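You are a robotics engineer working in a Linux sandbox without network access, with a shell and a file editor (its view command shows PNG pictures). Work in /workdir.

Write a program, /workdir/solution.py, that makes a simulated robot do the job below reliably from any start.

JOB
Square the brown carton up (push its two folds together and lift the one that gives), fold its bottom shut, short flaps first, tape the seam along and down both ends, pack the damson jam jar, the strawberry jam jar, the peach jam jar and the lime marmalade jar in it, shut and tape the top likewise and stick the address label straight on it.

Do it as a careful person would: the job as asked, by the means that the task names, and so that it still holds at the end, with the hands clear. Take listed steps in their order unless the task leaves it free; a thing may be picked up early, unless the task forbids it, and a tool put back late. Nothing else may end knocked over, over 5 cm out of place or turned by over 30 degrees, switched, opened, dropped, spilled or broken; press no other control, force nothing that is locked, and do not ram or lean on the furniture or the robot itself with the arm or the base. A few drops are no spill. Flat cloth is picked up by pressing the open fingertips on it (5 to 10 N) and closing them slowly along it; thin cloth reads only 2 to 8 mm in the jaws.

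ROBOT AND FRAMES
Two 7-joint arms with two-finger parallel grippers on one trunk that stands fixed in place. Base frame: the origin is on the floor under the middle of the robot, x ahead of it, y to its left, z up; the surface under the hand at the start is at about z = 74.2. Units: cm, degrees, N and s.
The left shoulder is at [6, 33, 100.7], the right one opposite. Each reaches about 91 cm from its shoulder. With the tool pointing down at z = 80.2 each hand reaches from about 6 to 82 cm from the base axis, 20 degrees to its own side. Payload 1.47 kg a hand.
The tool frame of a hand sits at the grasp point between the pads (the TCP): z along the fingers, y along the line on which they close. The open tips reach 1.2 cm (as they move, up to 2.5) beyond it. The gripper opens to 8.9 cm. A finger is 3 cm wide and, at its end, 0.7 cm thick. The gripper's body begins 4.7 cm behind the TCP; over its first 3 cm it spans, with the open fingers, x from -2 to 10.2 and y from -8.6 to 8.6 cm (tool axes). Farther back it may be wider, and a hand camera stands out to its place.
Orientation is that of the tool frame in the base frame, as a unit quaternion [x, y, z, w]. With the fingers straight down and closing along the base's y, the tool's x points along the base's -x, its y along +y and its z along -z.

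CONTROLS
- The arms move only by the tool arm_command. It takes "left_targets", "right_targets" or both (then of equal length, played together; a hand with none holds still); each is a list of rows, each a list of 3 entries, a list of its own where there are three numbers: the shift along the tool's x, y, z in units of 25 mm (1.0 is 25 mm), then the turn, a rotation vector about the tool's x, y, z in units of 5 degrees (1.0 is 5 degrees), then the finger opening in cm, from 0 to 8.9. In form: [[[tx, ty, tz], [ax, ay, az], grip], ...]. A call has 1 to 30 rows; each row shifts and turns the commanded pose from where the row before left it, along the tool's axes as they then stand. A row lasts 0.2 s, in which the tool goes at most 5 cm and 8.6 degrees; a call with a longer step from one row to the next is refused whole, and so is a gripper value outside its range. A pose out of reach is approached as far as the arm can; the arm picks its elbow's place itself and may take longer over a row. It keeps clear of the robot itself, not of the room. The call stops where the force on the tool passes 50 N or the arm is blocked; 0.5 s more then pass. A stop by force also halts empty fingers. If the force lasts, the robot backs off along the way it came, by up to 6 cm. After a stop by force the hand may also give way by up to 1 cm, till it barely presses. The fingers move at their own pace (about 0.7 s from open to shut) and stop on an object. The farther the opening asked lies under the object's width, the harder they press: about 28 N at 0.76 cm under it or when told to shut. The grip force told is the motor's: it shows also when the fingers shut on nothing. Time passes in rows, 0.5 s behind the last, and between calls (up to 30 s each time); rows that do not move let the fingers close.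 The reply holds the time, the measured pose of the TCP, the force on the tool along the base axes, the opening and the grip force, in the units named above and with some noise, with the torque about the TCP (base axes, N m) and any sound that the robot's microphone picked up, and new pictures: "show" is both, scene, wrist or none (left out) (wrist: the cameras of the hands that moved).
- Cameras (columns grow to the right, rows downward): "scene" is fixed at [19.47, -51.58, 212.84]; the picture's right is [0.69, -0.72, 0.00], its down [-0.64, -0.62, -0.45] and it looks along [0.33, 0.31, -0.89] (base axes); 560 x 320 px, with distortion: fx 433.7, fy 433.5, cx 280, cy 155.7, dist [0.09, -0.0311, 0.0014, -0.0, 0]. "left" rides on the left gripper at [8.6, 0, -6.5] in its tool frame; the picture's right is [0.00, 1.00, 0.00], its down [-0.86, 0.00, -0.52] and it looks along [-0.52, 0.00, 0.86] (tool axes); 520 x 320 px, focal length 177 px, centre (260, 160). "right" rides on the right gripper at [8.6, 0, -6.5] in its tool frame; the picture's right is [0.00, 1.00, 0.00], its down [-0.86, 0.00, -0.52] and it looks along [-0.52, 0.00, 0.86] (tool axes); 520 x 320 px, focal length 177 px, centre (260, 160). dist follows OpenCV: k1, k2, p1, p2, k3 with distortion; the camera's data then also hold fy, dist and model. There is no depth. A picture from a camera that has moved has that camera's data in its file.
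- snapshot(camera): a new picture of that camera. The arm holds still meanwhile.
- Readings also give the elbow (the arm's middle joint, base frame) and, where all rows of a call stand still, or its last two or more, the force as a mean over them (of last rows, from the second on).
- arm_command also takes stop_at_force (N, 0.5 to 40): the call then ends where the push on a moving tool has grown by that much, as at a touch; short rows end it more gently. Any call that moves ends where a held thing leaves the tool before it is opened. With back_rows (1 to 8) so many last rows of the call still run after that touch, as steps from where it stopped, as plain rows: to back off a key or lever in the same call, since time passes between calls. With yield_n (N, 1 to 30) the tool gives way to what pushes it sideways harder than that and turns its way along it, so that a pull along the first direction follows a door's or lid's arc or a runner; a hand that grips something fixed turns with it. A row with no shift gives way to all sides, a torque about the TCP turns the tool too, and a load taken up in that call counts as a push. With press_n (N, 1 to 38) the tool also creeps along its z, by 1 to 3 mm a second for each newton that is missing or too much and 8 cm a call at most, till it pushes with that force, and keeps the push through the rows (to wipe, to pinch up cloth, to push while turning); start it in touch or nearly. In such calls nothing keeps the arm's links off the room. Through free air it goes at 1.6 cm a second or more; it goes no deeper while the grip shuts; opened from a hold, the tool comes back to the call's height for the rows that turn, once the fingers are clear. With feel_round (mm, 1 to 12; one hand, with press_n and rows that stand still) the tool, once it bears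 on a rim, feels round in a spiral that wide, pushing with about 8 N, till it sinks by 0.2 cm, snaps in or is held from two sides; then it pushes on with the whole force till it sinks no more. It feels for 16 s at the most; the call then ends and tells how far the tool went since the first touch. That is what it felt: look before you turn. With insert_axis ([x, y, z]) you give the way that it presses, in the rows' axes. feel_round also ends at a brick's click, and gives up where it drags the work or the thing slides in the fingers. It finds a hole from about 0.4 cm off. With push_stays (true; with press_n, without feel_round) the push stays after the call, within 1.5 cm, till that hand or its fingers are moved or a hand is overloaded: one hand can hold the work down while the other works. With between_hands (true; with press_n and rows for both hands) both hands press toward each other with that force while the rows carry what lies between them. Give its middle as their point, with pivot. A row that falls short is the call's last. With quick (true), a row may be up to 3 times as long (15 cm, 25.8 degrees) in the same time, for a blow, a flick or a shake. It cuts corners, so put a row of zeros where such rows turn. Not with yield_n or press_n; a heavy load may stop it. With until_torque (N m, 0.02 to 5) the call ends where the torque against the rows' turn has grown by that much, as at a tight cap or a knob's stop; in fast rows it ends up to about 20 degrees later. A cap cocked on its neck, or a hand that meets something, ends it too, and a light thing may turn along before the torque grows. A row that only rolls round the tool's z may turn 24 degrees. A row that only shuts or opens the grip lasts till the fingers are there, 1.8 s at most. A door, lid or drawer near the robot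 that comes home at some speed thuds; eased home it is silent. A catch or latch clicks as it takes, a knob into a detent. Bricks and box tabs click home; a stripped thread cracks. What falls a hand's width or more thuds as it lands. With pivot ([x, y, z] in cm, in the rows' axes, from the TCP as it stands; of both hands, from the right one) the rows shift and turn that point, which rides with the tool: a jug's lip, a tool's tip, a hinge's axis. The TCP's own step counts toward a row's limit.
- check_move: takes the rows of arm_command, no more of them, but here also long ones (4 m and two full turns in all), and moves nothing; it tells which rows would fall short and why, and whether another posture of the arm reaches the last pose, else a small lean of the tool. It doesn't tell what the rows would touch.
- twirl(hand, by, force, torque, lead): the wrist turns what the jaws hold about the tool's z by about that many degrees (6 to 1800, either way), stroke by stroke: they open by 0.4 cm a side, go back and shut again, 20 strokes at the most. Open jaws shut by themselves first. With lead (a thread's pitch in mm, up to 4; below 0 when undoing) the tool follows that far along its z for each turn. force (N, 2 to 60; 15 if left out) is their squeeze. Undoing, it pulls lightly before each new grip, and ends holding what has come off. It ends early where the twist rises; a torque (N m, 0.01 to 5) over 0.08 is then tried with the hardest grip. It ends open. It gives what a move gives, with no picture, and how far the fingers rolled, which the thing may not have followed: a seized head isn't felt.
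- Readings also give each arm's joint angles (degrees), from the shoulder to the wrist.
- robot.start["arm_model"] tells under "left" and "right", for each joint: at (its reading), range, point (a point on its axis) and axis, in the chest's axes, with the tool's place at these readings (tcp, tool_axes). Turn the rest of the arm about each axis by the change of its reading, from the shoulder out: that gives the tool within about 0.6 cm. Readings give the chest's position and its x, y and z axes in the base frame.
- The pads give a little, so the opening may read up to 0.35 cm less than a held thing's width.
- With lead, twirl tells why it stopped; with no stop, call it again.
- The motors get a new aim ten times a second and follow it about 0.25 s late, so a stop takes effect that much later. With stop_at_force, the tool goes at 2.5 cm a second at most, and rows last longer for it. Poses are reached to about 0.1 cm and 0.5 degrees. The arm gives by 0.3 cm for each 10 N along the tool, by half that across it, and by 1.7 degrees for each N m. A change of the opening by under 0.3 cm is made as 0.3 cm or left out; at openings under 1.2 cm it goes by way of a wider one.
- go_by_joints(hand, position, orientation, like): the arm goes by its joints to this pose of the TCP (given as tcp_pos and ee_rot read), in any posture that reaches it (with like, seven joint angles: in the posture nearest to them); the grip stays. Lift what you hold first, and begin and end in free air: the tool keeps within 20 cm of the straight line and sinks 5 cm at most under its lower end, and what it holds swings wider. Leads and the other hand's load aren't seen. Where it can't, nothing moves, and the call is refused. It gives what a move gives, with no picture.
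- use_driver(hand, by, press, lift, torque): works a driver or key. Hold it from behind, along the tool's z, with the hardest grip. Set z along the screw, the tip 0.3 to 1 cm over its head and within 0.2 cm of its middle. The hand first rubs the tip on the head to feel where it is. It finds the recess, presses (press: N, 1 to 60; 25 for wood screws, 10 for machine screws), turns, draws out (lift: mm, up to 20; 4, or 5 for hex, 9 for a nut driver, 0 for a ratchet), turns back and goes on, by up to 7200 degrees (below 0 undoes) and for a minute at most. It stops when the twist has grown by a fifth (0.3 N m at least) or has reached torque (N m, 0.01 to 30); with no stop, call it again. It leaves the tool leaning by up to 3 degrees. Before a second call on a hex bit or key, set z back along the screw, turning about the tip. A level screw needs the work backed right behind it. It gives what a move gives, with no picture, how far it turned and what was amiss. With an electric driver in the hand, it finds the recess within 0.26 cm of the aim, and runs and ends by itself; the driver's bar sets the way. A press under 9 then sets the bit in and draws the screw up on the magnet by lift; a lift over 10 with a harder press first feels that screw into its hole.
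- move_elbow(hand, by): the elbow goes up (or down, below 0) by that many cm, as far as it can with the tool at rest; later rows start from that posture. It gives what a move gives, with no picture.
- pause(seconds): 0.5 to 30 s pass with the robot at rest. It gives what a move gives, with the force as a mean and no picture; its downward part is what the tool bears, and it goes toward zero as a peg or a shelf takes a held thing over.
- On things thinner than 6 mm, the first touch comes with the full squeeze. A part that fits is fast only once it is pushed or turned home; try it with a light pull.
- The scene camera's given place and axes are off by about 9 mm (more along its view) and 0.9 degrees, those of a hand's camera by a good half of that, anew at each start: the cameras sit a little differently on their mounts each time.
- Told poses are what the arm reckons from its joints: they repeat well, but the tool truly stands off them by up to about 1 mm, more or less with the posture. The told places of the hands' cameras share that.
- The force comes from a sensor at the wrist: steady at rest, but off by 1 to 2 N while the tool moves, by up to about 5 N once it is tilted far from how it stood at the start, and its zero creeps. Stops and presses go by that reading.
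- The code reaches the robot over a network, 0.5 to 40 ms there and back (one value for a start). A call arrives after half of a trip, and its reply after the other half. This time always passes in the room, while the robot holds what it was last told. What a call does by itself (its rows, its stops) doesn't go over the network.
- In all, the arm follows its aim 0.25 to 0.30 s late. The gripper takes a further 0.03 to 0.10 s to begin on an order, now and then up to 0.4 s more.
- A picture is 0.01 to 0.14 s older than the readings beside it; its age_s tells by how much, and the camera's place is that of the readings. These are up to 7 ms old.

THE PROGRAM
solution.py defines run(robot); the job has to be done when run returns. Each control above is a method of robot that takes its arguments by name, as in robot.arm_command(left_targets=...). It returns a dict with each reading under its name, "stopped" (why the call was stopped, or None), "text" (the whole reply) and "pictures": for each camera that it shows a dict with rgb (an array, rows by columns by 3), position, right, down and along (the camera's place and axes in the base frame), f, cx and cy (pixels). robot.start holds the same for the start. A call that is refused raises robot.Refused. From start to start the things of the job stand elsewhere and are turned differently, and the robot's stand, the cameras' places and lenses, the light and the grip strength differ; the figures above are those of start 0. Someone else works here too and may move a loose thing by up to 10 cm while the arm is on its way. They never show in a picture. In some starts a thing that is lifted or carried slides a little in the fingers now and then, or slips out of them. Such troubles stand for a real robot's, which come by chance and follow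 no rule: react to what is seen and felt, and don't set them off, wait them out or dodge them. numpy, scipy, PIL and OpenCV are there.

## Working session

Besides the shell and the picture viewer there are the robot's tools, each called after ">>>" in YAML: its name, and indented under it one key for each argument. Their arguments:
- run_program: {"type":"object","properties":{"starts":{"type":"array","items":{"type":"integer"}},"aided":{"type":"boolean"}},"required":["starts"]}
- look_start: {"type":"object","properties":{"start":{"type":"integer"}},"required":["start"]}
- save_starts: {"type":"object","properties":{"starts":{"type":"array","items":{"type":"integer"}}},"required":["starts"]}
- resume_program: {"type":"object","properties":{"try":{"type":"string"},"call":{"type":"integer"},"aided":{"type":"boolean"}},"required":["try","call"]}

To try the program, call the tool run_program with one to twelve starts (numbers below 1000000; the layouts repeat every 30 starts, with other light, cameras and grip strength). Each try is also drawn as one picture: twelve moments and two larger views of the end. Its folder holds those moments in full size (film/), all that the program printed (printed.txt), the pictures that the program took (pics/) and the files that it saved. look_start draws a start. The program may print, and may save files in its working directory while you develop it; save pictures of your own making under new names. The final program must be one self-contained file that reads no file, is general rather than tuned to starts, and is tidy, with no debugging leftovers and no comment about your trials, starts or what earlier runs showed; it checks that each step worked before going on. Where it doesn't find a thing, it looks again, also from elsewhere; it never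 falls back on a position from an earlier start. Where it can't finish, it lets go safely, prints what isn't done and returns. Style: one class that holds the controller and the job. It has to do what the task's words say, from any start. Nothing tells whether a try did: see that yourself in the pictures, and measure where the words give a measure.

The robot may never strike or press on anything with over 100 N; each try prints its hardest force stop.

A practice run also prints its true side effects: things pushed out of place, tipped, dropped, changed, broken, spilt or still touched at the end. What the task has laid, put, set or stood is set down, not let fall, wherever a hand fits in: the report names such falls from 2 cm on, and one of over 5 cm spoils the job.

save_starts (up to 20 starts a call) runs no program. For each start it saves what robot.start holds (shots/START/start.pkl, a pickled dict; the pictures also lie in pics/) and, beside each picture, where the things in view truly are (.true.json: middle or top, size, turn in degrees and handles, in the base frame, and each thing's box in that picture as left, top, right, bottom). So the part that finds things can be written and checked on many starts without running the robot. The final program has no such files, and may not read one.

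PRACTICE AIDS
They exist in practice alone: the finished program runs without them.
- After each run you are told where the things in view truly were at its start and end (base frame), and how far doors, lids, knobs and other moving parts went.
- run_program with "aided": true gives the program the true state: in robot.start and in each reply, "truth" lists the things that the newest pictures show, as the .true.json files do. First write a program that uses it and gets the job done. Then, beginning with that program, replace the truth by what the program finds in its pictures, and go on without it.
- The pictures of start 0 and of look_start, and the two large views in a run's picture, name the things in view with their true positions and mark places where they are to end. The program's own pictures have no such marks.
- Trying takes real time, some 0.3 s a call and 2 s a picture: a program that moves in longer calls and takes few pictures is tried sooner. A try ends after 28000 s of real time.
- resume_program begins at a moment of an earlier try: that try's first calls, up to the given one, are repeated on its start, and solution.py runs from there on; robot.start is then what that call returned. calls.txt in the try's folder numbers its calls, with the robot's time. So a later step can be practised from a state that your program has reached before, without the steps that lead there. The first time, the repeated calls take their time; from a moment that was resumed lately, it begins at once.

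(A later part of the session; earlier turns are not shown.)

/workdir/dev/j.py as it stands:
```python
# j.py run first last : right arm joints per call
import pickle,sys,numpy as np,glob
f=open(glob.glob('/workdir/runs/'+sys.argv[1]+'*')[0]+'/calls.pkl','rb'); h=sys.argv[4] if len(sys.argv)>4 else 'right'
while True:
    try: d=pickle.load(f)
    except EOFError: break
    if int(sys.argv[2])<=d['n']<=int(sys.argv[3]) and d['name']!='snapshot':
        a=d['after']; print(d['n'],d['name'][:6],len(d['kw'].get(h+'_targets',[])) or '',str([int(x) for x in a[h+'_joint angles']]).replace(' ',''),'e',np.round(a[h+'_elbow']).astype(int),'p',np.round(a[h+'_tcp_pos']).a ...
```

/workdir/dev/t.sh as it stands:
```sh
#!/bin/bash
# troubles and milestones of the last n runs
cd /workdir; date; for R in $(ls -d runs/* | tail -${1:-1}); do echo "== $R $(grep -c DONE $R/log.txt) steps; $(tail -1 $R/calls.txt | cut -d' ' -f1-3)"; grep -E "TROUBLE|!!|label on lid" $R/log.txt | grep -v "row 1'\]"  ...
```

>>> run_program:
  starts: [119,120,121,123,125,135]
  aided: true

```text
start 119: the program ran to its end; ended at 1110 s after 587 calls; force stops 0; side effects: none; picture: runs/073_start119/film.png
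truly, at the start (base frame, cm): brown carton middle [55.5, -25.9, 74.4], turned -71.0 degrees; damson jam jar middle [49.4, 6.7, 77.1], turned 110.0 degrees; brown carton inside top [51.8, -27.2, 81.5], turned -71.0 degrees; strawberry jam jar middle [42.0, 2.2, 77.1], turned 86.0 degrees; peach jam jar middle [63.7, 17.0, 77.1], turned -143.0 degrees; lime marmalade jar middle [50.9, -1.8, 77.1], turned -91.0 degrees; address label middle [64.7, 4.3, 81.5], turned -82.0 degrees; brown carton left bottom flap middle [47.2, -25.5, 75.0], turned to 0.0 degrees (shut 90.0, open 0.0); brown carton front bottom flap middle [47.8, -28.5, 74.4], turned to 0.0 degrees (shut 90.0, open 0.0); brown carton left wall middle [54.5, -23.0, 75.0], turned to 2.0 degrees (shut 90.0, open 0.0); brown carton left top flap middle [61.9, -20.5, 75.0], turned to 0.0 degrees (shut 90.0, open 0.0); brown carton back bottom flap middle [52.3, -41.8, 75.3], turned to 0.0 degrees (shut 90.0, open 0.0); brown carton front top flap middle [63.2, -23.3, 74.4], turned to 0.0 degrees (shut 90.0, open 0.0); brown carton back wall middle [60.0, -39.1, 75.3], turned to 178.0 degrees (shut 90.0, open 0.0); label feeder middle [67.3, 4.7, 77.7], turned -82.0 degrees
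truly, at the end (base frame, cm): brown carton middle [64.2, -15.2, 78.9], turned -41.0 degrees; address label middle [59.5, -20.8, 83.7], turned -131.0 degrees; brown carton back top flap middle [57.4, -23.6, 83.5], turned to 90.0 degrees (shut 90.0, open 0.0); brown carton back wall middle [55.1, -26.3, 78.9], turned to 91.3 degrees (shut 90.0, open 0.0); brown carton left top flap middle [54.7, -16.4, 83.1], turned to 89.7 degrees (shut 90.0, open 0.0); brown carton front top flap middle [61.9, -17.9, 83.5], turned to 90.0 degrees (shut 90.0, open 0.0); brown carton left wall middle [51.9, -14.2, 78.9], turned to 88.7 degrees (shut 90.0, open 0.0)
truly, parts that move: brown carton left bottom flap turns from 90 (shut) to 0 (open) degrees: 0 at the start, 0 to 101.5 on the way, 89.7 at the end; brown carton front bottom flap turns from 90 (shut) to 0 (open) degrees: 0 at the start, -0.2 to 90.3 on the way, 90 at the end; brown carton left wall turns from 90 (shut) to 0 (open) degrees: 2 at the start, 2 to 135 on the way, 88.7 at the end; brown carton left top flap turns from 90 (shut) to 0 (open) degrees: 0 at the start, -2.9 to 90 on the way, 89.7 at the end; brown carton back bottom flap turns from 90 (shut) to 0 (open) degrees: 0 at the start, -0.2 to 90.3 on the way, 90 at the end; brown carton front top flap turns from 90 (shut) to 0 (open) degrees: 0 at the start, -62.4 to 90.3 on the way, 90 at the end; brown carton back wall turns from 90 (shut) to 0 (open) degrees: 178 at the start, 45 to 178 on the way, 91.3 at the end; brown carton back top flap turns from 90 (shut) to 0 (open) degrees: 0 at the start, -61 to 90.3 on the way, 90 at the end

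start 120: the program ran to its end; ended at 1087 s after 599 calls; force stops 0; side effects: none; picture: runs/073_start120/film.png
truly, at the start (base frame, cm): brown carton middle [60.0, -11.0, 74.4], turned -90.0 degrees; damson jam jar middle [53.1, 16.0, 77.1], turned -117.0 degrees; brown carton inside top [56.0, -11.0, 81.5], turned -90.0 degrees; strawberry jam jar middle [47.0, 5.7, 77.2], turned 133.0 degrees; peach jam jar middle [49.5, 25.4, 77.1], turned 138.0 degrees; lime marmalade jar middle [63.3, 19.9, 77.1], turned 174.0 degrees; address label middle [71.0, 13.0, 81.5], turned -90.0 degrees; brown carton left bottom flap middle [52.3, -8.0, 75.0], turned to 0.0 degrees (shut 90.0, open 0.0); brown carton front bottom flap middle [51.9, -11.0, 74.4], turned to 0.0 degrees (shut 90.0, open 0.0); brown carton back bottom flap middle [51.9, -25.0, 75.3], turned to 0.0 degrees (shut 90.0, open 0.0); brown carton left wall middle [60.0, -8.0, 75.0], turned to 2.0 degrees (shut 90.0, open 0.0); brown carton back wall middle [60.0, -25.0, 75.3], turned to 178.0 degrees (shut 90.0, open 0.0); brown carton left top flap middle [67.7, -8.0, 75.0], turned to 0.0 degrees (shut 90.0, open 0.0); brown carton front top flap middle [68.1, -11.0, 74.4], turned to 0.0 degrees (shut 90.0, open 0.0); brown carton back top flap middle [68.1, -25.0, 75.3], turned to 0.0 degrees (shut 90.0, open 0.0); label feeder middle [73.6, 13.0, 77.7], turned -90.0 degrees
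truly, at the end (base frame, cm): brown carton middle [65.5, -12.4, 78.9], turned -38.0 degrees; address label middle [61.2, -18.0, 83.7], turned -127.0 degrees; brown carton back top flap middle [59.2, -21.1, 83.5], turned to 90.0 degrees (shut 90.0, open 0.0); brown carton back wall middle [57.0, -23.9, 78.9], turned to 91.4 degrees (shut 90.0, open 0.0); brown carton left top flap middle [56.0, -14.1, 83.1], turned to 89.7 degrees (shut 90.0, open 0.0); brown carton right top flap middle [66.4, -22.3, 83.1], turned to 89.7 degrees (shut 90.0, open 0.0); brown carton front top flap middle [63.3, -15.2, 83.5], turned to 90.0 degrees (shut 90.0, open 0.0); brown carton left wall middle [53.2, -11.9, 78.9], turned to 88.6 degrees (shut 90.0, open 0.0); red tape gun middle [63.8, -48.5, 76.9], turned 4.0 degrees
truly, parts that move: brown carton left bottom flap turns from 90 (shut) to 0 (open) degrees: 0 at the start, 0 to 101.2 on the way, 89.7 at the end; brown carton front bottom flap turns from 90 (shut) to 0 (open) degrees: 0 at the start, 0 to 90.3 on the way, 90 at the end; brown carton back bottom flap turns from 90 (shut) to 0 (open) degrees: 0 at the start, -0.2 to 90.4 on the way, 90 at the end; brown carton left wall turns from 90 (shut) to 0 (open) degrees: 2 at the start, 2 to 135 on the way, 88.6 at the end; brown carton back wall turns from 90 (shut) to 0 (open) degrees: 178 at the start, 45 to 178 on the way, 91.4 at the end; brown carton left top flap turns from 90 (shut) to 0 (open) degrees: 0 at the start, -2.9 to 90 on the way, 89.7 at the end; brown carton front top flap turns from 90 (shut) to 0 (open) degrees: 0 at the start, -62.5 to 90.3 on the way, 90 at the end; brown carton back top flap turns from 90 (shut) to 0 (open) degrees: 0 at the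 start, -62 to 90.3 on the way, 90 at the end

start 121: the program ran to its end; ended at 1051 s after 544 calls; force stops 0; side effects: none; picture: runs/073_start121/film.png
truly, at the start (base frame, cm): brown carton middle [55.0, -16.0, 74.4], turned -90.0 degrees; damson jam jar middle [42.0, 15.0, 77.1], turned 100.0 degrees; brown carton inside top [51.0, -16.0, 81.5], turned -90.0 degrees; strawberry jam jar middle [50.8, 21.0, 77.1], turned 45.0 degrees; peach jam jar middle [43.5, 6.2, 77.1], turned -52.0 degrees; lime marmalade jar middle [57.2, 4.9, 77.1], turned -112.0 degrees; address label middle [66.0, 8.0, 81.5], turned -90.0 degrees; label feeder middle [68.6, 8.0, 77.7], turned -90.0 degrees; brown carton left bottom flap middle [47.3, -13.0, 75.0], turned to 0.0 degrees (shut 90.0, open 0.0); brown carton front bottom flap middle [46.9, -16.0, 74.4], turned to 0.0 degrees (shut 90.0, open 0.0); brown carton back bottom flap middle [46.9, -30.0, 75.3], turned to 0.0 degrees (shut 90.0, open 0.0); brown carton left wall middle [55.0, -13.0, 75.0], turned to 2.0 degrees (shut 90.0, open 0.0); brown carton back wall middle [55.0, -30.0, 75.3], turned to 178.0 degrees (shut 90.0, open 0.0); brown carton left top flap middle [62.7, -13.0, 75.0], turned to 0.0 degrees (shut 90.0, open 0.0); brown carton front top flap middle [63.1, -16.0, 74.4], turned to 0.0 degrees (shut 90.0, open 0.0)
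truly, at the end (base frame, cm): brown carton middle [63.8, -10.5, 78.9], turned -37.0 degrees; address label middle [59.4, -16.1, 83.7], turned -127.0 degrees; brown carton back top flap middle [57.5, -19.3, 83.5], turned to 90.0 degrees (shut 90.0, open 0.0); brown carton back wall middle [55.3, -22.1, 78.9], turned to 91.2 degrees (shut 90.0, open 0.0); brown carton right top flap middle [64.8, -20.4, 83.1], turned to 89.7 degrees (shut 90.0, open 0.0); brown carton left top flap middle [54.3, -12.3, 83.1], turned to 89.7 degrees (shut 90.0, open 0.0); brown carton front top flap middle [61.6, -13.4, 83.5], turned to 90.0 degrees (shut 90.0, open 0.0); brown carton right wall middle [67.7, -22.5, 78.9], turned to 88.8 degrees (shut 90.0, open 0.0); red tape gun middle [58.6, -53.4, 76.9], turned 5.0 degrees; brown carton left wall middle [51.5, -10.2, 78.9], turned to 88.8 degrees (shut 90.0, open 0.0)
truly, parts that move: brown carton left bottom flap turns from 90 (shut) to 0 (open) degrees: 0 at the start, 0 to 103.1 on the way, 89.7 at the end; brown carton front bottom flap turns from 90 (shut) to 0 (open) degrees: 0 at the start, -0.1 to 90.3 on the way, 90 at the end; brown carton back bottom flap turns from 90 (shut) to 0 (open) degrees: 0 at the start, -1.2 to 90.3 on the way, 90 at the end; brown carton left wall turns from 90 (shut) to 0 (open) degrees: 2 at the start, 2 to 135 on the way, 88.8 at the end; brown carton back wall turns from 90 (shut) to 0 (open) degrees: 178 at the start, 45 to 178 on the way, 91.2 at the end; brown carton left top flap turns from 90 (shut) to 0 (open) degrees: 0 at the start, -2.8 to 90 on the way, 89.7 at the end; brown carton front top flap turns from 90 (shut) to 0 (open) degrees: 0 at the start, -62.5 to 90.3 on the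 way, 90 at the end; brown carton back top flap turns from 90 (shut) to 0 (open) degrees: 0 at the start, -61 to 90.3 on the way, 90 at the end

start 123: the program ran to its end; ended at 944 s after 523 calls; force stops 0; side effects: jp gun is still touched; picture: runs/073_start123/film.png
truly, at the start (base frame, cm): brown carton middle [65.1, -14.5, 74.4], turned -72.0 degrees; damson jam jar middle [44.9, 10.2, 77.1], turned -85.0 degrees; brown carton inside top [61.3, -15.7, 81.5], turned -72.0 degrees; strawberry jam jar middle [56.1, 5.8, 77.1], turned 152.0 degrees; peach jam jar middle [57.3, 18.6, 77.1], turned 33.0 degrees; lime marmalade jar middle [47.4, 21.1, 77.1], turned 178.0 degrees; address label middle [68.4, 7.0, 81.5], turned -92.0 degrees; brown carton left bottom flap middle [56.8, -14.0, 75.0], turned to 0.0 degrees (shut 90.0, open 0.0); brown carton front bottom flap middle [57.4, -17.0, 74.4], turned to 0.0 degrees (shut 90.0, open 0.0); brown carton left wall middle [64.2, -11.7, 75.0], turned to 2.0 degrees (shut 90.0, open 0.0); brown carton back bottom flap middle [61.6, -30.3, 75.3], turned to 0.0 degrees (shut 90.0, open 0.0); brown carton left top flap middle [71.6, -9.3, 75.0], turned to 0.0 degrees (shut 90.0, open 0.0); brown carton back wall middle [69.3, -27.9, 75.3], turned to 178.0 degrees (shut 90.0, open 0.0); label feeder middle [71.0, 7.0, 77.7], turned -92.0 degrees; brown carton front top flap middle [72.9, -12.1, 74.4], turned to 0.0 degrees (shut 90.0, open 0.0); brown carton back top flap middle [77.1, -25.4, 75.3], turned to 0.0 degrees (shut 90.0, open 0.0)
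truly, at the end (base frame, cm): brown carton middle [65.5, -14.2, 78.9], turned -39.0 degrees; address label middle [68.4, 7.0, 81.5], turned -92.0 degrees; red tape gun middle [59.0, -56.5, 97.9], turned -2.0 degrees; brown carton back wall middle [56.5, -25.5, 78.9], turned to 91.0 degrees (shut 90.0, open 0.0); brown carton back top flap middle [58.8, -22.7, 83.5], turned to 90.1 degrees (shut 90.0, open 0.0); brown carton right top flap middle [66.1, -24.1, 83.1], turned to 89.9 degrees (shut 90.0, open 0.0); brown carton right wall middle [68.9, -26.3, 78.9], turned to 89.0 degrees (shut 90.0, open 0.0); tower post middle [76.3, -88.1, 80.9], turned -90.0 degrees; brass finial middle [71.7, -88.1, 76.6], turned -90.0 degrees
truly, parts that move: brown carton left bottom flap turns from 90 (shut) to 0 (open) degrees: 0 at the start, 0 to 103.1 on the way, 89.7 at the end; brown carton front bottom flap turns from 90 (shut) to 0 (open) degrees: 0 at the start, -0.3 to 90.3 on the way, 90 at the end; brown carton left wall turns from 90 (shut) to 0 (open) degrees: 2 at the start, 2 to 135 on the way, 89 at the end; brown carton back bottom flap turns from 90 (shut) to 0 (open) degrees: 0 at the start, 0 to 90.3 on the way, 90 at the end; brown carton left top flap turns from 90 (shut) to 0 (open) degrees: 0 at the start, -4.3 to 90 on the way, 89.9 at the end; brown carton back wall turns from 90 (shut) to 0 (open) degrees: 178 at the start, 45 to 178 on the way, 91 at the end; brown carton front top flap turns from 90 (shut) to 0 (open) degrees: 0 at the start, -63 to 90.3 on the way, 90.2 at the end; brown carton back top flap turns from 90 (shut) to 0 (open) degrees: 0 at the start, -60.8 to 90.3 on the way, 90.1 at the end
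Stopped because a hand could not reach its place. Not done: shutting and taping its top, sticking the label on.
The hands may not be clear, because a hand could not reach its place.

start 125: the program ran to its end; ended at 946 s after 505 calls; force stops 0; side effects: jp gun is still touched; picture: runs/073_start125/film.png
truly, at the start (base frame, cm): brown carton middle [53.8, -22.1, 74.4], turned -109.0 degrees; damson jam jar middle [48.6, 3.6, 77.1], turned 7.0 degrees; brown carton inside top [50.1, -20.8, 81.5], turned -109.0 degrees; strawberry jam jar middle [41.1, -1.0, 77.1], turned 173.0 degrees; peach jam jar middle [56.1, 2.2, 77.1], turned 96.0 degrees; lime marmalade jar middle [47.7, 16.9, 77.1], turned 26.0 degrees; address label middle [66.0, 3.0, 81.5], turned -90.0 degrees; brown carton back bottom flap middle [41.6, -32.7, 75.3], turned to 0.0 degrees (shut 90.0, open 0.0); brown carton front bottom flap middle [46.2, -19.5, 74.4], turned to 0.0 degrees (shut 90.0, open 0.0); brown carton left bottom flap middle [47.5, -16.8, 75.0], turned to 0.0 degrees (shut 90.0, open 0.0); brown carton back wall middle [49.3, -35.4, 75.3], turned to 178.0 degrees (shut 90.0, open 0.0); brown carton left wall middle [54.8, -19.3, 75.0], turned to 2.0 degrees (shut 90.0, open 0.0); brown carton back top flap middle [56.9, -38.0, 75.3], turned to 0.0 degrees (shut 90.0, open 0.0); brown carton left top flap middle [62.2, -21.8, 75.0], turned to 0.0 degrees (shut 90.0, open 0.0); brown carton front top flap middle [61.5, -24.8, 74.4], turned to 0.0 degrees (shut 90.0, open 0.0); label feeder middle [68.6, 3.0, 77.7], turned -90.0 degrees
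truly, at the end (base frame, cm): brown carton middle [64.5, -16.5, 78.9], turned -41.0 degrees; strawberry jam jar middle [65.4, -23.0, 78.0], turned -177.0 degrees; peach jam jar middle [61.9, -27.5, 78.0], turned 140.0 degrees; address label middle [66.0, 3.0, 81.5], turned -90.0 degrees; red tape gun middle [53.9, -62.0, 97.7], turned -5.0 degrees; tower post middle [71.3, -93.1, 80.9], turned -90.0 degrees; brass finial middle [66.7, -93.1, 76.6], turned -90.0 degrees; brown carton back wall middle [55.4, -27.6, 78.9], turned to 91.5 degrees (shut 90.0, open 0.0); brown carton back top flap middle [57.7, -24.9, 83.5], turned to 90.1 degrees (shut 90.0, open 0.0); brown carton right top flap middle [64.9, -26.5, 83.1], turned to 89.8 degrees (shut 90.0, open 0.0)
truly, parts that move: brown carton back bottom flap turns from 90 (shut) to 0 (open) degrees: 0 at the start, -0.3 to 90.3 on the way, 90 at the end; brown carton front bottom flap turns from 90 (shut) to 0 (open) degrees: 0 at the start, -0.3 to 90.3 on the way, 90 at the end; brown carton left bottom flap turns from 90 (shut) to 0 (open) degrees: 0 at the start, 0 to 100.6 on the way, 89.7 at the end; brown carton back wall turns from 90 (shut) to 0 (open) degrees: 178 at the start, 45 to 178 on the way, 91.5 at the end; brown carton left wall turns from 90 (shut) to 0 (open) degrees: 2 at the start, 2 to 135 on the way, 88.5 at the end; brown carton back top flap turns from 90 (shut) to 0 (open) degrees: 0 at the start, -59.5 to 90.3 on the way, 90.1 at the end; brown carton left top flap turns from 90 (shut) to 0 (open) degrees: 0 at the start, -3.6 to 90 on the way, 89.8 at the end; brown carton front top flap turns from 90 (shut) to 0 (open) degrees: 0 at the start, -62.8 to 90.3 on the way, 90.2 at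 the end
Stopped because a hand could not reach its place. Not done: shutting and taping its top, sticking the label on.
The hands may not be clear, because a hand could not reach its place.

start 135: the program ran to its end; ended at 935 s after 504 calls; force stops 0; side effects: jp gun is still touched; picture: runs/073_start135/film.png
truly, at the start (base frame, cm): brown carton middle [63.9, -28.6, 74.4], turned -107.0 degrees; damson jam jar middle [63.6, 12.1, 77.1], turned 109.0 degrees; brown carton inside top [60.1, -27.4, 81.5], turned -107.0 degrees; strawberry jam jar middle [51.0, 5.3, 77.1], turned -60.0 degrees; peach jam jar middle [51.8, -3.2, 77.1], turned 100.0 degrees; lime marmalade jar middle [60.0, 0.5, 77.1], turned 9.0 degrees; address label middle [73.8, -1.8, 81.5], turned -82.0 degrees; brown carton left bottom flap middle [57.4, -23.4, 75.0], turned to 0.0 degrees (shut 90.0, open 0.0); brown carton front bottom flap middle [56.2, -26.2, 74.4], turned to 0.0 degrees (shut 90.0, open 0.0); brown carton back bottom flap middle [52.0, -39.5, 75.3], turned to 0.0 degrees (shut 90.0, open 0.0); brown carton left wall middle [64.8, -25.7, 75.0], turned to 2.0 degrees (shut 90.0, open 0.0); brown carton back wall middle [59.7, -42.0, 75.3], turned to 178.0 degrees (shut 90.0, open 0.0); brown carton left top flap middle [72.2, -28.1, 75.0], turned to 0.0 degrees (shut 90.0, open 0.0); brown carton front top flap middle [71.7, -31.1, 74.4], turned to 0.0 degrees (shut 90.0, open 0.0); brown carton back top flap middle [67.5, -44.4, 75.3], turned to 0.0 degrees (shut 90.0, open 0.0); label feeder middle [76.4, -1.4, 77.7], turned -82.0 degrees
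truly, at the end (base frame, cm): brown carton middle [66.3, -20.7, 78.9], turned -46.0 degrees; address label middle [73.8, -1.8, 81.5], turned -82.0 degrees; red tape gun middle [68.0, -56.7, 102.4], turned -31.0 degrees; brown carton right top flap middle [65.8, -30.6, 83.1], turned to 89.8 degrees (shut 90.0, open 0.0); brown carton back top flap middle [58.8, -28.4, 83.5], turned to 90.1 degrees (shut 90.0, open 0.0); brown carton right wall middle [68.3, -33.1, 78.9], turned to 88.6 degrees (shut 90.0, open 0.0); brown carton back wall middle [56.2, -30.9, 78.9], turned to 91.4 degrees (shut 90.0, open 0.0); brown carton front top flap middle [63.8, -23.2, 83.5], turned to 90.2 degrees (shut 90.0, open 0.0); brown carton left top flap middle [56.7, -21.0, 83.1], turned to 89.8 degrees (shut 90.0, open 0.0); carton leaflet middle [98.2, -53.2, 87.3], turned -88.0 degrees
truly, parts that move: brown carton left bottom flap turns from 90 (shut) to 0 (open) degrees: 0 at the start, 0 to 102.8 on the way, 89.7 at the end; brown carton front bottom flap turns from 90 (shut) to 0 (open) degrees: 0 at the start, -0.4 to 90.3 on the way, 90 at the end; brown carton back bottom flap turns from 90 (shut) to 0 (open) degrees: 0 at the start, 0 to 90.3 on the way, 90 at the end; brown carton left wall turns from 90 (shut) to 0 (open) degrees: 2 at the start, 2 to 135 on the way, 88.6 at the end; brown carton back wall turns from 90 (shut) to 0 (open) degrees: 178 at the start, 45 to 178 on the way, 91.4 at the end; brown carton left top flap turns from 90 (shut) to 0 (open) degrees: 0 at the start, -2.9 to 90 on the way, 89.8 at the end; brown carton front top flap turns from 90 (shut) to 0 (open) degrees: 0 at the start, -63.1 to 90.3 on the way, 90.2 at the end; brown carton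 back top flap turns from 90 (shut) to 0 (open) degrees: 0 at the start, -61 to 90.3 on the way, 90.1 at the end
Stopped because a hand could not reach its place. Not done: shutting and taping its top, sticking the label on.
The hands may not be clear, because a hand could not reach its place.
```

```bash
cd /workdir && dev/t.sh 6 260 7; for r in 123 125 135; do n=$(grep " cut L" runs/073_start$r/log.txt | tail -1 | cut -d' ' -f1); echo == $r $n; python3 dev/j.py 073_start$r $((n-1)) $((n+17)) | awk '{k=$0; sub(/^[0-9]+ [a-z_]+ [0-9]* */,"",k); if(k!=p)print; p=k}'; done
```

```text
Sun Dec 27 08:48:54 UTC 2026
== runs/073_start119 13 steps; 587 1109.6 s
  !! 162  ['left hand : row 14 (row 14: the arm is stretched; short by 1.6 cm and 0.0 degrees)'] [[15, 78, 82, 27, 140, -47, -148], [-16, -14, 21, 124, 39, 33, 105]]
582 label on lid [-0.07 -0.15] -0.16
== runs/073_start120 13 steps; 599 1086.9 s
  !! 336 stopped in row 4 (left hand): the held thing left the tool [] [[-1, 0, 11, 131, 0, 48, 0], [-4, -13, 0, 102, 0, 90, -4]]
337 TROUBLE the peach jam jar slipped out of the fingers
594 label on lid [-0.12  0.12] -0.03
== runs/073_start121 13 steps; 543 1051.4 s
  !! 451  ["right hand : row 1 (row 1: the arm would meet the robot's body; short by 0.3 cm and 0.0 degrees)"] [[-15, 62, 65, 101, 48, -3, -35], [-28, -52, 83, 137, 174, -2, 5]]
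  !! 462 go_by_joints the robot refused a move (it found no way there; nothing moved)
  !! 474  ['right hand : row 2 (row 2: joint 6, 7 at its end (1 is at the shoulder); short by 0.9 cm and 0.0 degrees)'] [[-8, -29, 1, 119, 1, 90, -6], [118, -52, -92, 62, 124, -94, -175]]
539 label on lid [-0.23  0.06] 0.33
  (+2 alike)
== runs/073_start123 11 steps; 522 943.7 s
  !! 472  ["right hand : row 1 (row 1: the arm would meet the robot's body; short by 0.4 cm and 0.0 degrees)"] [[32, 44, 0, 87, 99, 34, -47], [-33, -55, 89, 140, 174, 2, 9]]
  !! 483 go_by_joints the robot refused a move (it found no way there; nothing moved)
  !! 490  ['right hand : row 27 (row 27: joint 6, 7 at its end (1 is at the shoulder); short by 0.8 cm and 3.0 degrees)'] [[-8, -29, 1, 118, 1, 90, -6], [124, -65, -87, 54, 108, -95, -175]]
490 TROUBLE a hand could not reach its place
  !! 491  ['right hand : row 1 (row 1: joint 6, 7 at its end (1 is at the shoulder); short by 1.9 cm and 0.0 degrees)'] [[-8, -29, 1, 118, 1, 90, -6], [124, -65, -86, 54, 108, -95, -174]]
492 TROUBLE a hand could not reach its place
  !! 493  ['right hand : row 1 (row 1: joint 6, 7 at its end (1 is at the shoulder); short by 1.8 cm and 0.0 degrees)'] [[-8, -29, 1, 118, 1, 90, -6], [124, -64, -86, 55, 108, -95, -175]]
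The hands may not be clear, because a hand could not reach its place.
== runs/073_start125 11 steps; 504 946.4 s
  !! 157  ['left hand : row 1 (row 1: the arm is stretched; short by 0.5 cm and 0.0 degrees)'] [[15, 87, 119, 30, 97, -55, -139], [-16, -14, 22, 124, 48, 31, 96]]
  !! 460  ["right hand : row 2 (row 2: the arm would meet the robot's body; short by 0.4 cm and 0.0 degrees)"] [[32, 45, 3, 85, 97, 32, -47], [-31, -55, 87, 142, 173, 0, 10]]
  !! 470 go_by_joints the robot refused a move (it found no way there; nothing moved)
  !! 477  ['right hand : row 26 (row 26: joint 6, 7 at its end (1 is at the shoulder); short by 0.5 cm and 2.0 degrees)'] [[-7, -29, 1, 118, 0, 90, -6], [110, -66, -81, 63, 108, -95, -174]]
477 TROUBLE a hand could not reach its place
  !! 478  ['right hand : row 1 (row 1: joint 6, 7 at its end (1 is at the shoulder); short by 1.8 cm and 0.0 degrees)'] [[-7, -29, 1, 118, 0, 90, -6], [111, -66, -81, 63, 109, -95, -174]]
479 TROUBLE a hand could not reach its place
The hands may not be clear, because a hand could not reach its place.
== runs/073_start135 11 steps; 503 934.6 s
  !! 474 go_by_joints the robot refused a move (it found no way there; nothing moved)
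  !! 481  ['right hand : row 16 (row 16: the arm is stretched; short by 0.7 cm and 2.0 degrees)'] [[-7, -28, 1, 118, 0, 90, -6], [137, -64, -78, 35, 105, -87, -128]]
481 TROUBLE a hand could not reach its place
  !! 482  ['right hand : row 1 (row 1: the arm is stretched; short by 1.2 cm and 4.0 degrees)'] [[-7, -29, 1, 118, 0, 90, -6], [137, -64, -78, 33, 105, -87, -128]]
482 TROUBLE a hand could not reach its place
  !! 483  ['right hand : row 1 (row 1: the arm is stretched; short by 1.0 cm and 3.0 degrees)'] [[-7, -29, 1, 118, 0, 90, -6], [139, -64, -78, 30, 104, -88, -132]]
483 TROUBLE a hand could not reach its place
The hands may not be clear, because a hand could not reach its place.
== 123 477
476 arm_co 7 [-31,-47,86,141,155,2,30] e [ -9 -17 121] p [42 -4 94] F [ 0  0 -4] 
477 arm_co 11 [8,-20,40,121,141,-28,11] e [ -1 -31 130] p [ 44  -6 113] F [ 0  0 -4] 
479 arm_co  [8,-20,40,121,141,-28,11] e [ -1 -31 130] p [ 44  -6 113] F [-1  0 -4] 
480 arm_co 6 [47,-36,-24,122,150,-33,-33] e [ -2 -45 127] p [ 47 -28 117] F [-1  0 -5] 
481 arm_co  [47,-36,-24,122,150,-33,-33] e [ -2 -45 127] p [ 47 -28 116] F [ 0  0 -4] 
484 arm_co 3 [28,-27,-13,116,141,-19,-22] e [ -1 -38 129] p [ 54 -32 124] F [-1  0 -5] 
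485 arm_co 3 [23,-19,-12,108,137,-10,-19] e [  2 -36 130] p [ 60 -32 129] F [-1  1 -5] 
486 arm_co 3 [59,-15,-43,100,124,-8,-13] e [  7 -38 130] p [ 65 -31 131] F [ 0  0 -4] 
487 arm_co 3 [114,-35,-70,85,104,-29,-19] e [ 17 -45 126] p [ 68 -26 132] F [-1  0 -4] 
488 arm_co 15 [145,-52,-82,58,112,-61,-35] e [ 28 -42 119] p [ 71 -25 116] F [ 0  1 -4] 
489 arm_co 1 [130,-47,-82,79,113,-49,-23] e [ 24 -46 121] p [ 69 -28 114] F [-1  0 -4] 
490 arm_co 27 [124,-65,-87,54,108,-95,-175] e [ 25 -52 113] p [ 55 -58  99] F [ 0  0 -4] 
491 arm_co 1 [124,-65,-86,54,108,-95,-174] e [ 25 -52 113] p [ 55 -58 100] F [ 0  0 -4] 
492 arm_co 1 [123,-65,-86,56,108,-95,-174] e [ 25 -52 113] p [ 55 -58 100] F [ 0  0 -4] 
493 arm_co 1 [124,-64,-86,55,108,-95,-175] e [ 25 -52 114] p [ 55 -58 100] F [ 0  0 -4] 
494 arm_co 1 [123,-64,-86,56,108,-95,-174] e [ 25 -52 114] p [ 55 -58 100] F [ 0  0 -4] 
== 125 464
463 arm_co 6 [-28,-46,83,143,157,0,27] e [-10 -18 121] p [41 -6 94] F [ 0  2 -4] 
464 arm_co 11 [11,-22,36,122,144,-31,8] e [ -2 -31 129] p [ 43  -8 113] F [ 0  1 -4] 
466 arm_co  [11,-22,36,122,144,-30,8] e [ -2 -31 129] p [ 43  -8 113] F [ 0  1 -4] 
467 arm_co 6 [44,-38,-23,122,151,-35,-35] e [ -3 -44 127] p [ 46 -30 117] F [ 0  1 -4] 
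468 arm_co  [44,-38,-23,122,151,-35,-35] e [ -3 -44 127] p [ 46 -30 117] F [-1  1 -4] 
469 go_by_  [44,-38,-23,122,151,-35,-35] e [ -3 -44 127] p [ 46 -30 117] F [ 0  2 -4] 
471 arm_co 3 [25,-28,-12,116,141,-21,-23] e [ -2 -38 129] p [ 53 -34 124] F [ 0  2 -4] 
472 arm_co 3 [16,-19,-7,109,136,-10,-17] e [  1 -35 130] p [ 59 -34 129] F [ 0  2 -4] 
473 arm_co 3 [56,-15,-42,99,125,-9,-14] e [  7 -38 130] p [ 65 -32 131] F [ 0  2 -4] 
474 arm_co 3 [113,-35,-70,85,103,-29,-17] e [ 17 -45 126] p [ 69 -27 132] F [ 0  1 -3] 
475 arm_co 15 [145,-52,-82,59,112,-60,-34] e [ 28 -42 119] p [ 71 -25 116] F [-1  1 -4] 
476 arm_co 2 [125,-46,-81,81,115,-50,-22] e [ 22 -47 122] p [ 68 -30 114] F [ 0  1 -3] 
477 arm_co 27 [110,-66,-81,63,108,-95,-174] e [ 20 -56 113] p [ 50 -63 100] F [ 0  1 -4] 
478 arm_co 1 [111,-66,-81,63,109,-95,-174] e [ 21 -56 113] p [ 50 -63 100] F [ 0  1 -4] 
479 arm_co 2 [111,-66,-81,63,108,-95,-174] e [ 20 -56 113] p [ 50 -63 100] F [ 0  1 -4] 
480 arm_co 1 [111,-64,-83,63,111,-94,-175] e [ 20 -55 114] p [ 50 -63 101] F [ 0  1 -4] 
481 arm_co 2 [110,-64,-83,63,111,-94,-175] e [ 20 -56 114] p [ 50 -63 101] F [ 0  1 -4] 
== 135 468
467 arm_co 6 [-32,-47,83,144,153,2,32] e [ -9 -17 121] p [43 -8 94] F [ 0  0 -4] 
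468 arm_co 11 [11,-23,32,125,138,-27,14] e [ -2 -32 129] p [ 45 -11 113] F [ 0  0 -4] 
471 arm_co 6 [48,-38,-29,122,145,-32,-31] e [ -2 -46 126] p [ 48 -33 117] F [ 0  0 -4] 
472 arm_co  [47,-38,-29,122,145,-32,-31] e [ -2 -46 126] p [ 48 -33 117] F [ 0  0 -4] 
475 arm_co 3 [29,-28,-17,116,137,-19,-19] e [ -2 -39 129] p [ 54 -36 125] F [ 0  0 -4] 
476 arm_co 3 [26,-20,-16,108,132,-10,-15] e [  2 -37 130] p [ 60 -35 130] F [ 0  0 -4] 
477 arm_co 3 [60,-16,-44,99,122,-9,-13] e [  7 -39 130] p [ 65 -32 132] F [ 0  0 -4] 
478 arm_co 3 [114,-34,-70,83,105,-29,-21] e [ 17 -45 126] p [ 68 -27 133] F [ 0  0 -4] 
479 arm_co 15 [145,-52,-82,58,112,-60,-34] e [ 28 -42 119] p [ 71 -25 116] F [ 0  0 -5] 
480 arm_co 3 [119,-47,-80,83,115,-47,-24] e [ 21 -49 121] p [ 68 -35 114] F [ 0  0 -4] 
481 arm_co 28 [137,-64,-78,35,105,-87,-128] e [ 28 -47 114] p [ 64 -53 106] F [ 0 -1 -4] 
482 arm_co 13 [137,-64,-78,33,105,-87,-128] e [ 29 -47 114] p [ 64 -53 106] F [ 0  0 -4] 
483 arm_co 13 [139,-64,-78,30,104,-88,-132] e [ 29 -46 114] p [ 64 -54 105] F [ 0  0 -4] 
484 arm_co 13 [138,-65,-77,31,102,-89,-132] e [ 29 -46 114] p [ 63 -54 105] F [ 0  0 -4] 
485 arm_co 13 [138,-65,-76,31,102,-89,-133] e [ 29 -47 114] p [ 63 -54 105] F [ 0  0 -4] 
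```

```bash
cd /workdir && head -30 dev/goj.py; grep -v "arm_command$\|snapshot$\|go_by_joints$\|pause$" runs/072_start120/calls.txt | head; awk '{d=$2-p; p=$2; if($1>=425&&$1<=484) printf "%s:%.1f%s ",$1,d,substr($4,1,1)}' runs/072_start120/calls.txt; echo;  awk '{d=$2-p; p=$2; if($1>=415&&$1<=475) printf "%s:%.1f%s ",$1,d,substr($4,1,1)}' runs/072_start119/calls.txt; echo; n=$(grep " anchored L" runs/073_start121/log.txt | tail -1 | cut -d' ' -f1); awk -v n=$n '$1>=n && $1<=n+30' runs/073_start121/log.txt | grep -v "^ " | cut -c1-150 | head -32
```

```text
exec(open('/workdir/dev/ikfit.py').read().split("if __name__")[0])
def nearest(A,pose,like):
    q,e=A.ik(*pose[:2],np.radians(like),iters=200)
    for k in range(25):
        n=np.linalg.svd(jac(A,q))[2][-1]; q,e=A.ik(*pose[:2],q+0.5*n*(n@(np.radians(like)-q)))
    return q
def dev(A,q0,q1):
    P=np.array([A.fk(q0+(q1-q0)*f)[0] for f in np.linspace(0,1,21)]); a,b=P[0],P[-1]
    t=np.clip((P-a)@(b-a)/max(1e-6,(b-a)@(b-a)),0,1); return np.linalg.norm(P-a-t[:,None]*(b-a),axis=1).max(), min(a[2],b[2])-P[:,2].min()
def js(q): return str(np.degrees(q).round().astype(int).tolist()).replace(' ','')
if __name__=='__main__':
  rows=[]
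  for R in sorted(glob.glob('/workdir/runs/06[78]*')):
    run=R.split('/')[-1]; C=calls(run); 
    for c in C:
        if c['name']=='go_by_joints':
            h=c['kw']['hand']; A=ARM[h]; q0=np.radians(c['before'][h][0]); q1=np.radians(c['after'][h+'_joint angles'])
            d,s=dev(A,q0,q1); rows.append((d,s,run,c['n'],h,js(q0),js(q1),c['kw']['like']))
  rows.sort(key=lambda r:-r[0]); print(len(rows))
  for r in rows[:8]: print('%.0f %.1f'%r[:2],*r[2:])
  rows.sort(key=lambda r:-r[1])
  for r in rows[:8]: print('%.0f %.1f'%r[:2],*r[2:])
  A=ARM['right']
  for q0,q1 in (([39,-14,18,122,121,-38,30],[-15,3,20,105,38,25,88]),([12,-11,41,116,126,-34,24],[-15,3,20,105,38,25,88]),([-82,18,144,110,114,-52,20],[-15,3,20,105,38,25,88])):
    print(dev(A,np.radians(q0),np.radians(q1)))
425:1.5a 426:1.3a 427:1.3a 428:1.4a 429:1.3a 430:1.3a 431:1.4a 432:1.1a 433:1.3a 434:1.6a 435:1.5a 436:1.5a 437:3.8a 438:0.9a 439:0.9a 440:1.0a 441:0.9a 442:0.9a 443:1.2a 444:1.1a 445:0.9a 446:2.8a 447:2.3a 448:2.5a 449:2.4a 450:1.9a 451:1.7a 452:1.2a 453:1.1a 454:1.1a 455:1.2a 456:1.1a 457:1.1a 458:1.0a 459:1.5a 460:1.5a 461:1.6a 462:1.3a 463:1.7a 464:1.6a 465:2.8a 466:2.3a 467:1.7a 468:1.2a 469:1.9g 470:2.5g 471:6.2a 472:2.1a 473:1.7a 474:1.9a 475:2.8a 476:1.1a 477:2.0g 478:1.5a 479:0.0s 480:2.5a 481:0.0s 482:4.3a 483:0.0s 484:1.5a 
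415:1.2a 416:1.0a 417:1.6a 418:1.5a 419:1.6a 420:1.4a 421:1.4a 422:1.4a 423:1.4a 424:1.4a 425:1.3a 426:1.2a 427:1.4a 428:1.6a 429:1.6a 430:1.6a 431:4.6a 432:0.9a 433:1.0a 434:1.0a 435:1.0a 436:1.0a 437:1.2a 438:1.2a 439:1.0a 440:0.9a 441:2.8a 442:2.4a 443:2.4a 444:2.4a 445:2.0a 446:1.8a 447:1.1a 448:1.2a 449:1.2a 450:1.2a 451:1.2a 452:1.2a 453:0.9a 454:1.6a 455:1.6a 456:1.6a 457:1.4a 458:1.8a 459:1.3a 460:1.8a 461:3.0a 462:2.4a 463:2.5a 464:1.4a 465:2.2g 466:2.5g 467:7.1a 468:2.0a 469:1.7a 470:2.0a 471:2.2a 472:1.0a 473:1.6g 474:2.8a 475:0.0s 
436 anchored L[-0.1,5.8,5.2] F[-0.5,0.2,16.0] w0.0 [-15,62,65,101,48,-3,-35] R[-0.1,1.5,24.0] F[-0.1,0.9,3.4] w2.2 [-11,-9,27,130,65,20,81] roller[2.5
437 roll -0.3 1.1 24 90 f=1.1,6.7 at [-0.3,1.1] aim [-0.5,0.7] F[0.0,0.9,2.8] LF[-0.3,0.3,16.1] rip
438 roll -2.3 1.1 29 90 f=0.3,8.4 at [-2.4,1.1] aim [-2.5,0.6] F[-0.8,0.5,4.5] LF[-0.5,0.5,15.9] rip, rip
439 roll -4.3 1.1 35 90 f=0.9,7.1 at [-4.5,1.0] aim [-4.6,0.5] F[-0.2,1.6,3.2] LF[-0.4,0.5,16.3] rip
440 roll -6.3 1.0 40 90 f=1.6,7.6 at [-6.3,1.0] aim [-6.6,0.4] F[0.5,1.0,3.7] LF[-0.3,0.2,16.1] rip
441 roll -7.8 1.0 45 90 f=1.0,8.5 at [-7.8,0.9] aim [-8.2,0.3] F[-0.1,0.7,4.6] LF[-0.3,0.6,16.1] rip
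442 roll -9.1 0.9 48 90 f=0.9,8.5 at [-9.0,0.8] aim [-9.5,0.2] F[-0.2,0.9,4.6] LF[-0.8,0.4,16.1] rip
443 roll -10.3 0.8 48 90 f=-0.3,4.5 at [-10.4,0.8] aim [-10.4,0.6] F[-1.3,0.7,0.6] LF[-0.1,0.4,15.5]
444 roll -10.8 0.8 49 108 f=0.2,-0.1 at [-11.1,0.5] aim [-10.8,0.5] F[-0.9,1.2,-4.0] LF[-0.7,0.4,16.3]
445 roll -11.2 0.5 50 126 f=0.3,-0.4 at [-11.3,0.5] aim [-11.1,0.4] F[-0.8,1.3,-4.3] LF[-1.0,0.3,16.2]
446 roll -11.5 0.2 51 144 f=0.2,-0.3 at [-11.5,0.2] aim [-11.4,0.2] F[-0.9,1.2,-4.2] LF[-0.8,0.5,16.3]
447 roll -11.8 -0.2 52 162 f=0.3,0.2 at [-11.7,-0.1] aim [-11.5,-0.2] F[-0.8,0.8,-3.7] LF[-0.8,0.4,16.3]
448 roll -11.8 -0.7 54 180 f=-2.1,0.9 at [-11.8,-0.5] aim [-11.5,-0.5] F[-3.1,1.1,-3.0] LF[-0.6,0.4,16.3]
449 roll -11.8 -0.9 54 180 f=-3.1,0.3 at [-11.8,-0.7] aim [-11.2,-0.6] F[-4.2,1.0,-3.6] LF[-0.6,0.7,16.2] rip
450 roll -11.8 -2.4 54 180 f=-4.0,0.1 at [-11.7,-2.2] aim [-11.1,-2.1] F[-5.1,1.2,-3.8] LF[-0.6,0.7,16.3] rip
451 roll -11.7 -3.9 54 180 f=-4.1,0.3 at [-11.7,-2.2] aim [-11.7,-2.2] F[-5.2,0.9,-3.6] LF[-0.6,0.5,16.3]
452 roll -11.7 -5.4 54 180 f=-4.0,0.1 at [-11.7,-2.2] aim [-11.7,-2.2] F[-5.1,1.2,-3.8] LF[-0.5,0.8,16.4]
452 down near wall L[-0.0,5.8,5.3] F[-0.5,0.8,16.4] w0.0 [-15,62,65,101,48,-3,-35] R[-23.9,1.6,16.1] F[-5.1,1.2,-3.8] w2.2 [-28,-52,83,137,174,-2,5] r
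453 roll -11.7 -6.8 54 180 f=-3.7,0.1 at [-11.7,-2.2] aim [-11.7,-2.2] F[-4.7,1.4,-3.8] LF[-0.6,0.6,16.1]
454 roll -11.7 -6.8 48 180 f=-7.2,0.8 at [-11.5,-6.7] aim [-11.1,-6.5] F[-8.3,0.7,-3.1] LF[-0.1,0.5,15.9] rip, snap, rip
454 tilted L[-0.0,5.8,5.3] F[-0.1,0.5,15.9] w0.0 [-15,62,65,101,48,-3,-35] R[-22.4,1.4,12.7] F[-8.3,0.7,-3.1] w2.2 [-31,-52,89,141,161,4,24] roller[-1
455 off wall L[-0.0,5.8,5.3] F[-0.6,0.3,16.3] w0.0 [-15,62,65,101,48,-3,-35] R[-24.1,1.3,13.6] F[-0.5,0.9,-3.9] w2.2 [-28,-47,87,140,156,0,29] roller[
456 cut L[-0.0,5.8,5.3] F[-1.3,0.7,16.5] w0.0 [-15,62,65,101,48,-3,-35] R[-21.1,1.3,32.4] F[-0.8,1.2,-4.2] w2.2 [9,-21,42,120,141,-28,12] roller[-11.5
```

```bash
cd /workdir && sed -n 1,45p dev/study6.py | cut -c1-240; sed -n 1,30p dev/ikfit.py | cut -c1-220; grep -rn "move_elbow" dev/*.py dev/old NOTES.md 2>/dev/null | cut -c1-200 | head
```

```text
exec(open('/workdir/dev/study5.py').read().split("if __name__=='__main__':\n    sag")[0])
import json
MATS=pickle.load(open('/workdir/dev/mats.pkl','rb'))
def nearest(pose,like):
    q,e=A.ik(*pose[:2],np.radians(like),iters=200)
    for k in range(25):
        n=np.linalg.svd(jac(A,q))[2][-1]; q,e=A.ik(*pose[:2],q+0.5*n*(n@(np.radians(like)-q)))
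    return q
def along(q,poses,rec):
    p,R=A.fk(q)[:2]; b.aim['right']=(p,R,0)
    for pose in b.path({'right':poses},3,6,1,True)['right'][1:]:
        q=follow(A,q,*pose[:2],1); rec.append((q,reach_left_over('right',pose)))
    return q
def metrics(rec):
    Q=np.degrees([r[0] for r in rec]); P_=np.array([A.fk(r[0])[2] for r in rec])
    lim=np.minimum(Q-np.degrees(A.lo),np.degrees(A.hi)-Q).min(0); lim[3]=99
    beyond=abs(P_[:,3]-[-18,0,100])-[8.5,9,60]
    return dict(lim=lim.min(),J=lim.argmin()+1,J4=Q[:,3].max(),reach=min(r[1] for r in rec),wrist=np.linalg.norm(P_[:,4]-SH,axis=1).min(),beam=min(segd(P[3],P[4],SH,np.array([0,0,100.7])) for P in P_[::2]),mast=np.linalg.norm(np.maximum(bey
def show(m): return 'lim %d(J%d) J4 %d reach %.0f wrist %.0f beam %.0f mast %.0f low %d'%tuple(m[k] for k in('lim','J','J4','reach','wrist','beam','mast','low'))
def js(q): return str(np.degrees(q).round().astype(int).tolist()).replace(' ','')
def layout(k):
    T={}
    for f in glob.glob(f'/workdir/shots/{k}/pics/*.true.json'): T.update({t['name']:t for t in json.load(open(f))['things']})
    b.mat=np.r_[MATS[k],MAT_TOP]; b.jars={n:np.array(T[n]['centre']) for n in JARS if n in T}; b.gun=np.array([b.mat[0]+1.5,b.mat[1]-33,GUN_HEIGHT]),6
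if __name__=='__main__':
    sag(45)
    for k in (0,1,5,6,9,10,19,20,13):
        layout(k); place_,u=b.working_place(); b.set_carton(place_,turned(Z,3)@u,'on flaps')
        q=nearest(b.over_gun(),ELBOW_OUT); r0=[]; qg=along(q,[b.on_gun(8,0),b.on_gun(0,0)],r0); q=along(qg,[b.on_gun(5,0),b.over_gun()],r0)
        r1=[]; q1=along(q,[b.holding_gun(ROLLER_AT_WALL+8,12,35),b.holding_gun(*PASS[0])],r1)
        r2=[]; q2=along(q1,[b.holding_gun(*p) for p in PASS[1:]],r2)
        r3=[]; q3=along(q2,[b.holding_gun(ROLLER_AT_WALL+8,12,35),b.over_gun(),b.on_gun(7,0),b.on_gun(0,0)],r3)
        print(k,b.mat[:2],'d %.0f'%np.linalg.norm((b.middle-SH)[:2]),'over',js(q),'gun',js(qg),show(metrics(r0)))
        print('    start',js(q1),show(metrics(r1))); print('    end',js(q2),show(metrics(r2))); print('    back',js(q3),show(metrics(r3)))
import glob,sys,pickle
exec(''.join(open(f).read() for f in sorted(glob.glob('/workdir/dev/p[0-9]_*.py')))); exec(open('/workdir/dev/kin.py').read())
np.set_printoptions(precision=1,suppress=True,linewidth=200)
st=pickle.load(open('/workdir/shots/2/start.pkl','rb'))
ARM={h:Arm(st['arm_model'][h],np.array(st['chest position']),np.array(st['chest axes'])) for h in HANDS}
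def calls(run):
    f=open('/workdir/runs/'+run+'/calls.pkl','rb'); out=[]
    while True:
        try: out.append(pickle.load(f))
        except EOFError: return out
def jac(A,q):
    p,R,P,X_=A.fk(q); return np.vstack([np.cross(X_,p-P).T/30,X_.T])
def follow(A,q,p1,R1,n,W=np.ones(7)):
    p0,R0=A.fk(q)[:2]; rv=cv2.Rodrigues(R1@R0.T)[0].ravel()
    for f in np.linspace(0,1,n+1)[1:]:
        p,R=p0+(p1-p0)*f,cv2.Rodrigues(rv*f)[0]@R0
        for it in range(3):
            pp,RR,P,X_=A.fk(q); e=np.r_[(p-pp)/30,cv2.Rodrigues(R@RR.T)[0].ravel()]; J=np.vstack([np.cross(X_,pp-P).T/30,X_.T])*W
            q=q+W*(J.T@np.linalg.solve(J@J.T+1e-6*np.eye(6),e))
    return q
if __name__=='__main__':
    run,a,b=sys.argv[1],int(sys.argv[2]),int(sys.argv[3]); h='right'; A=ARM[h]
    for c in calls(run):
        if a<=c['n']<=b and c['name']=='arm_command' and h+'_targets' in c['kw']:
            q0=np.radians(c['before'][h][0]); q1=np.radians(c['after'][h+'_joint angles']); p1,R1=A.fk(q1)[:2]
            q=follow(A,q0,p1,R1,10); n=np.linalg.svd(jac(A,q1))[2][-1]; n*=np.sign(n[2])
            print(c['n'],len(c['kw'][h+'_targets']),np.degrees(q1).round(),'move %.1f'%np.degrees(np.linalg.norm(q1-q0)),'null err %.1f'%np.degrees((q1-q)@n),(n*10).round(),'sv %.3f'%np.linalg.svd(jac(A,q1))[1][-1])
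dev/dry.py:69:    def move_elbow(s,hand,by):
dev/study2.py:13:        if n in ups: b.call('move_elbow',hand='right',by=30)
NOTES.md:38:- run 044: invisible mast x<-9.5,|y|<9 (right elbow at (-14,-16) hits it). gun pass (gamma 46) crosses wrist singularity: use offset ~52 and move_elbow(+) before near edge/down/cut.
```

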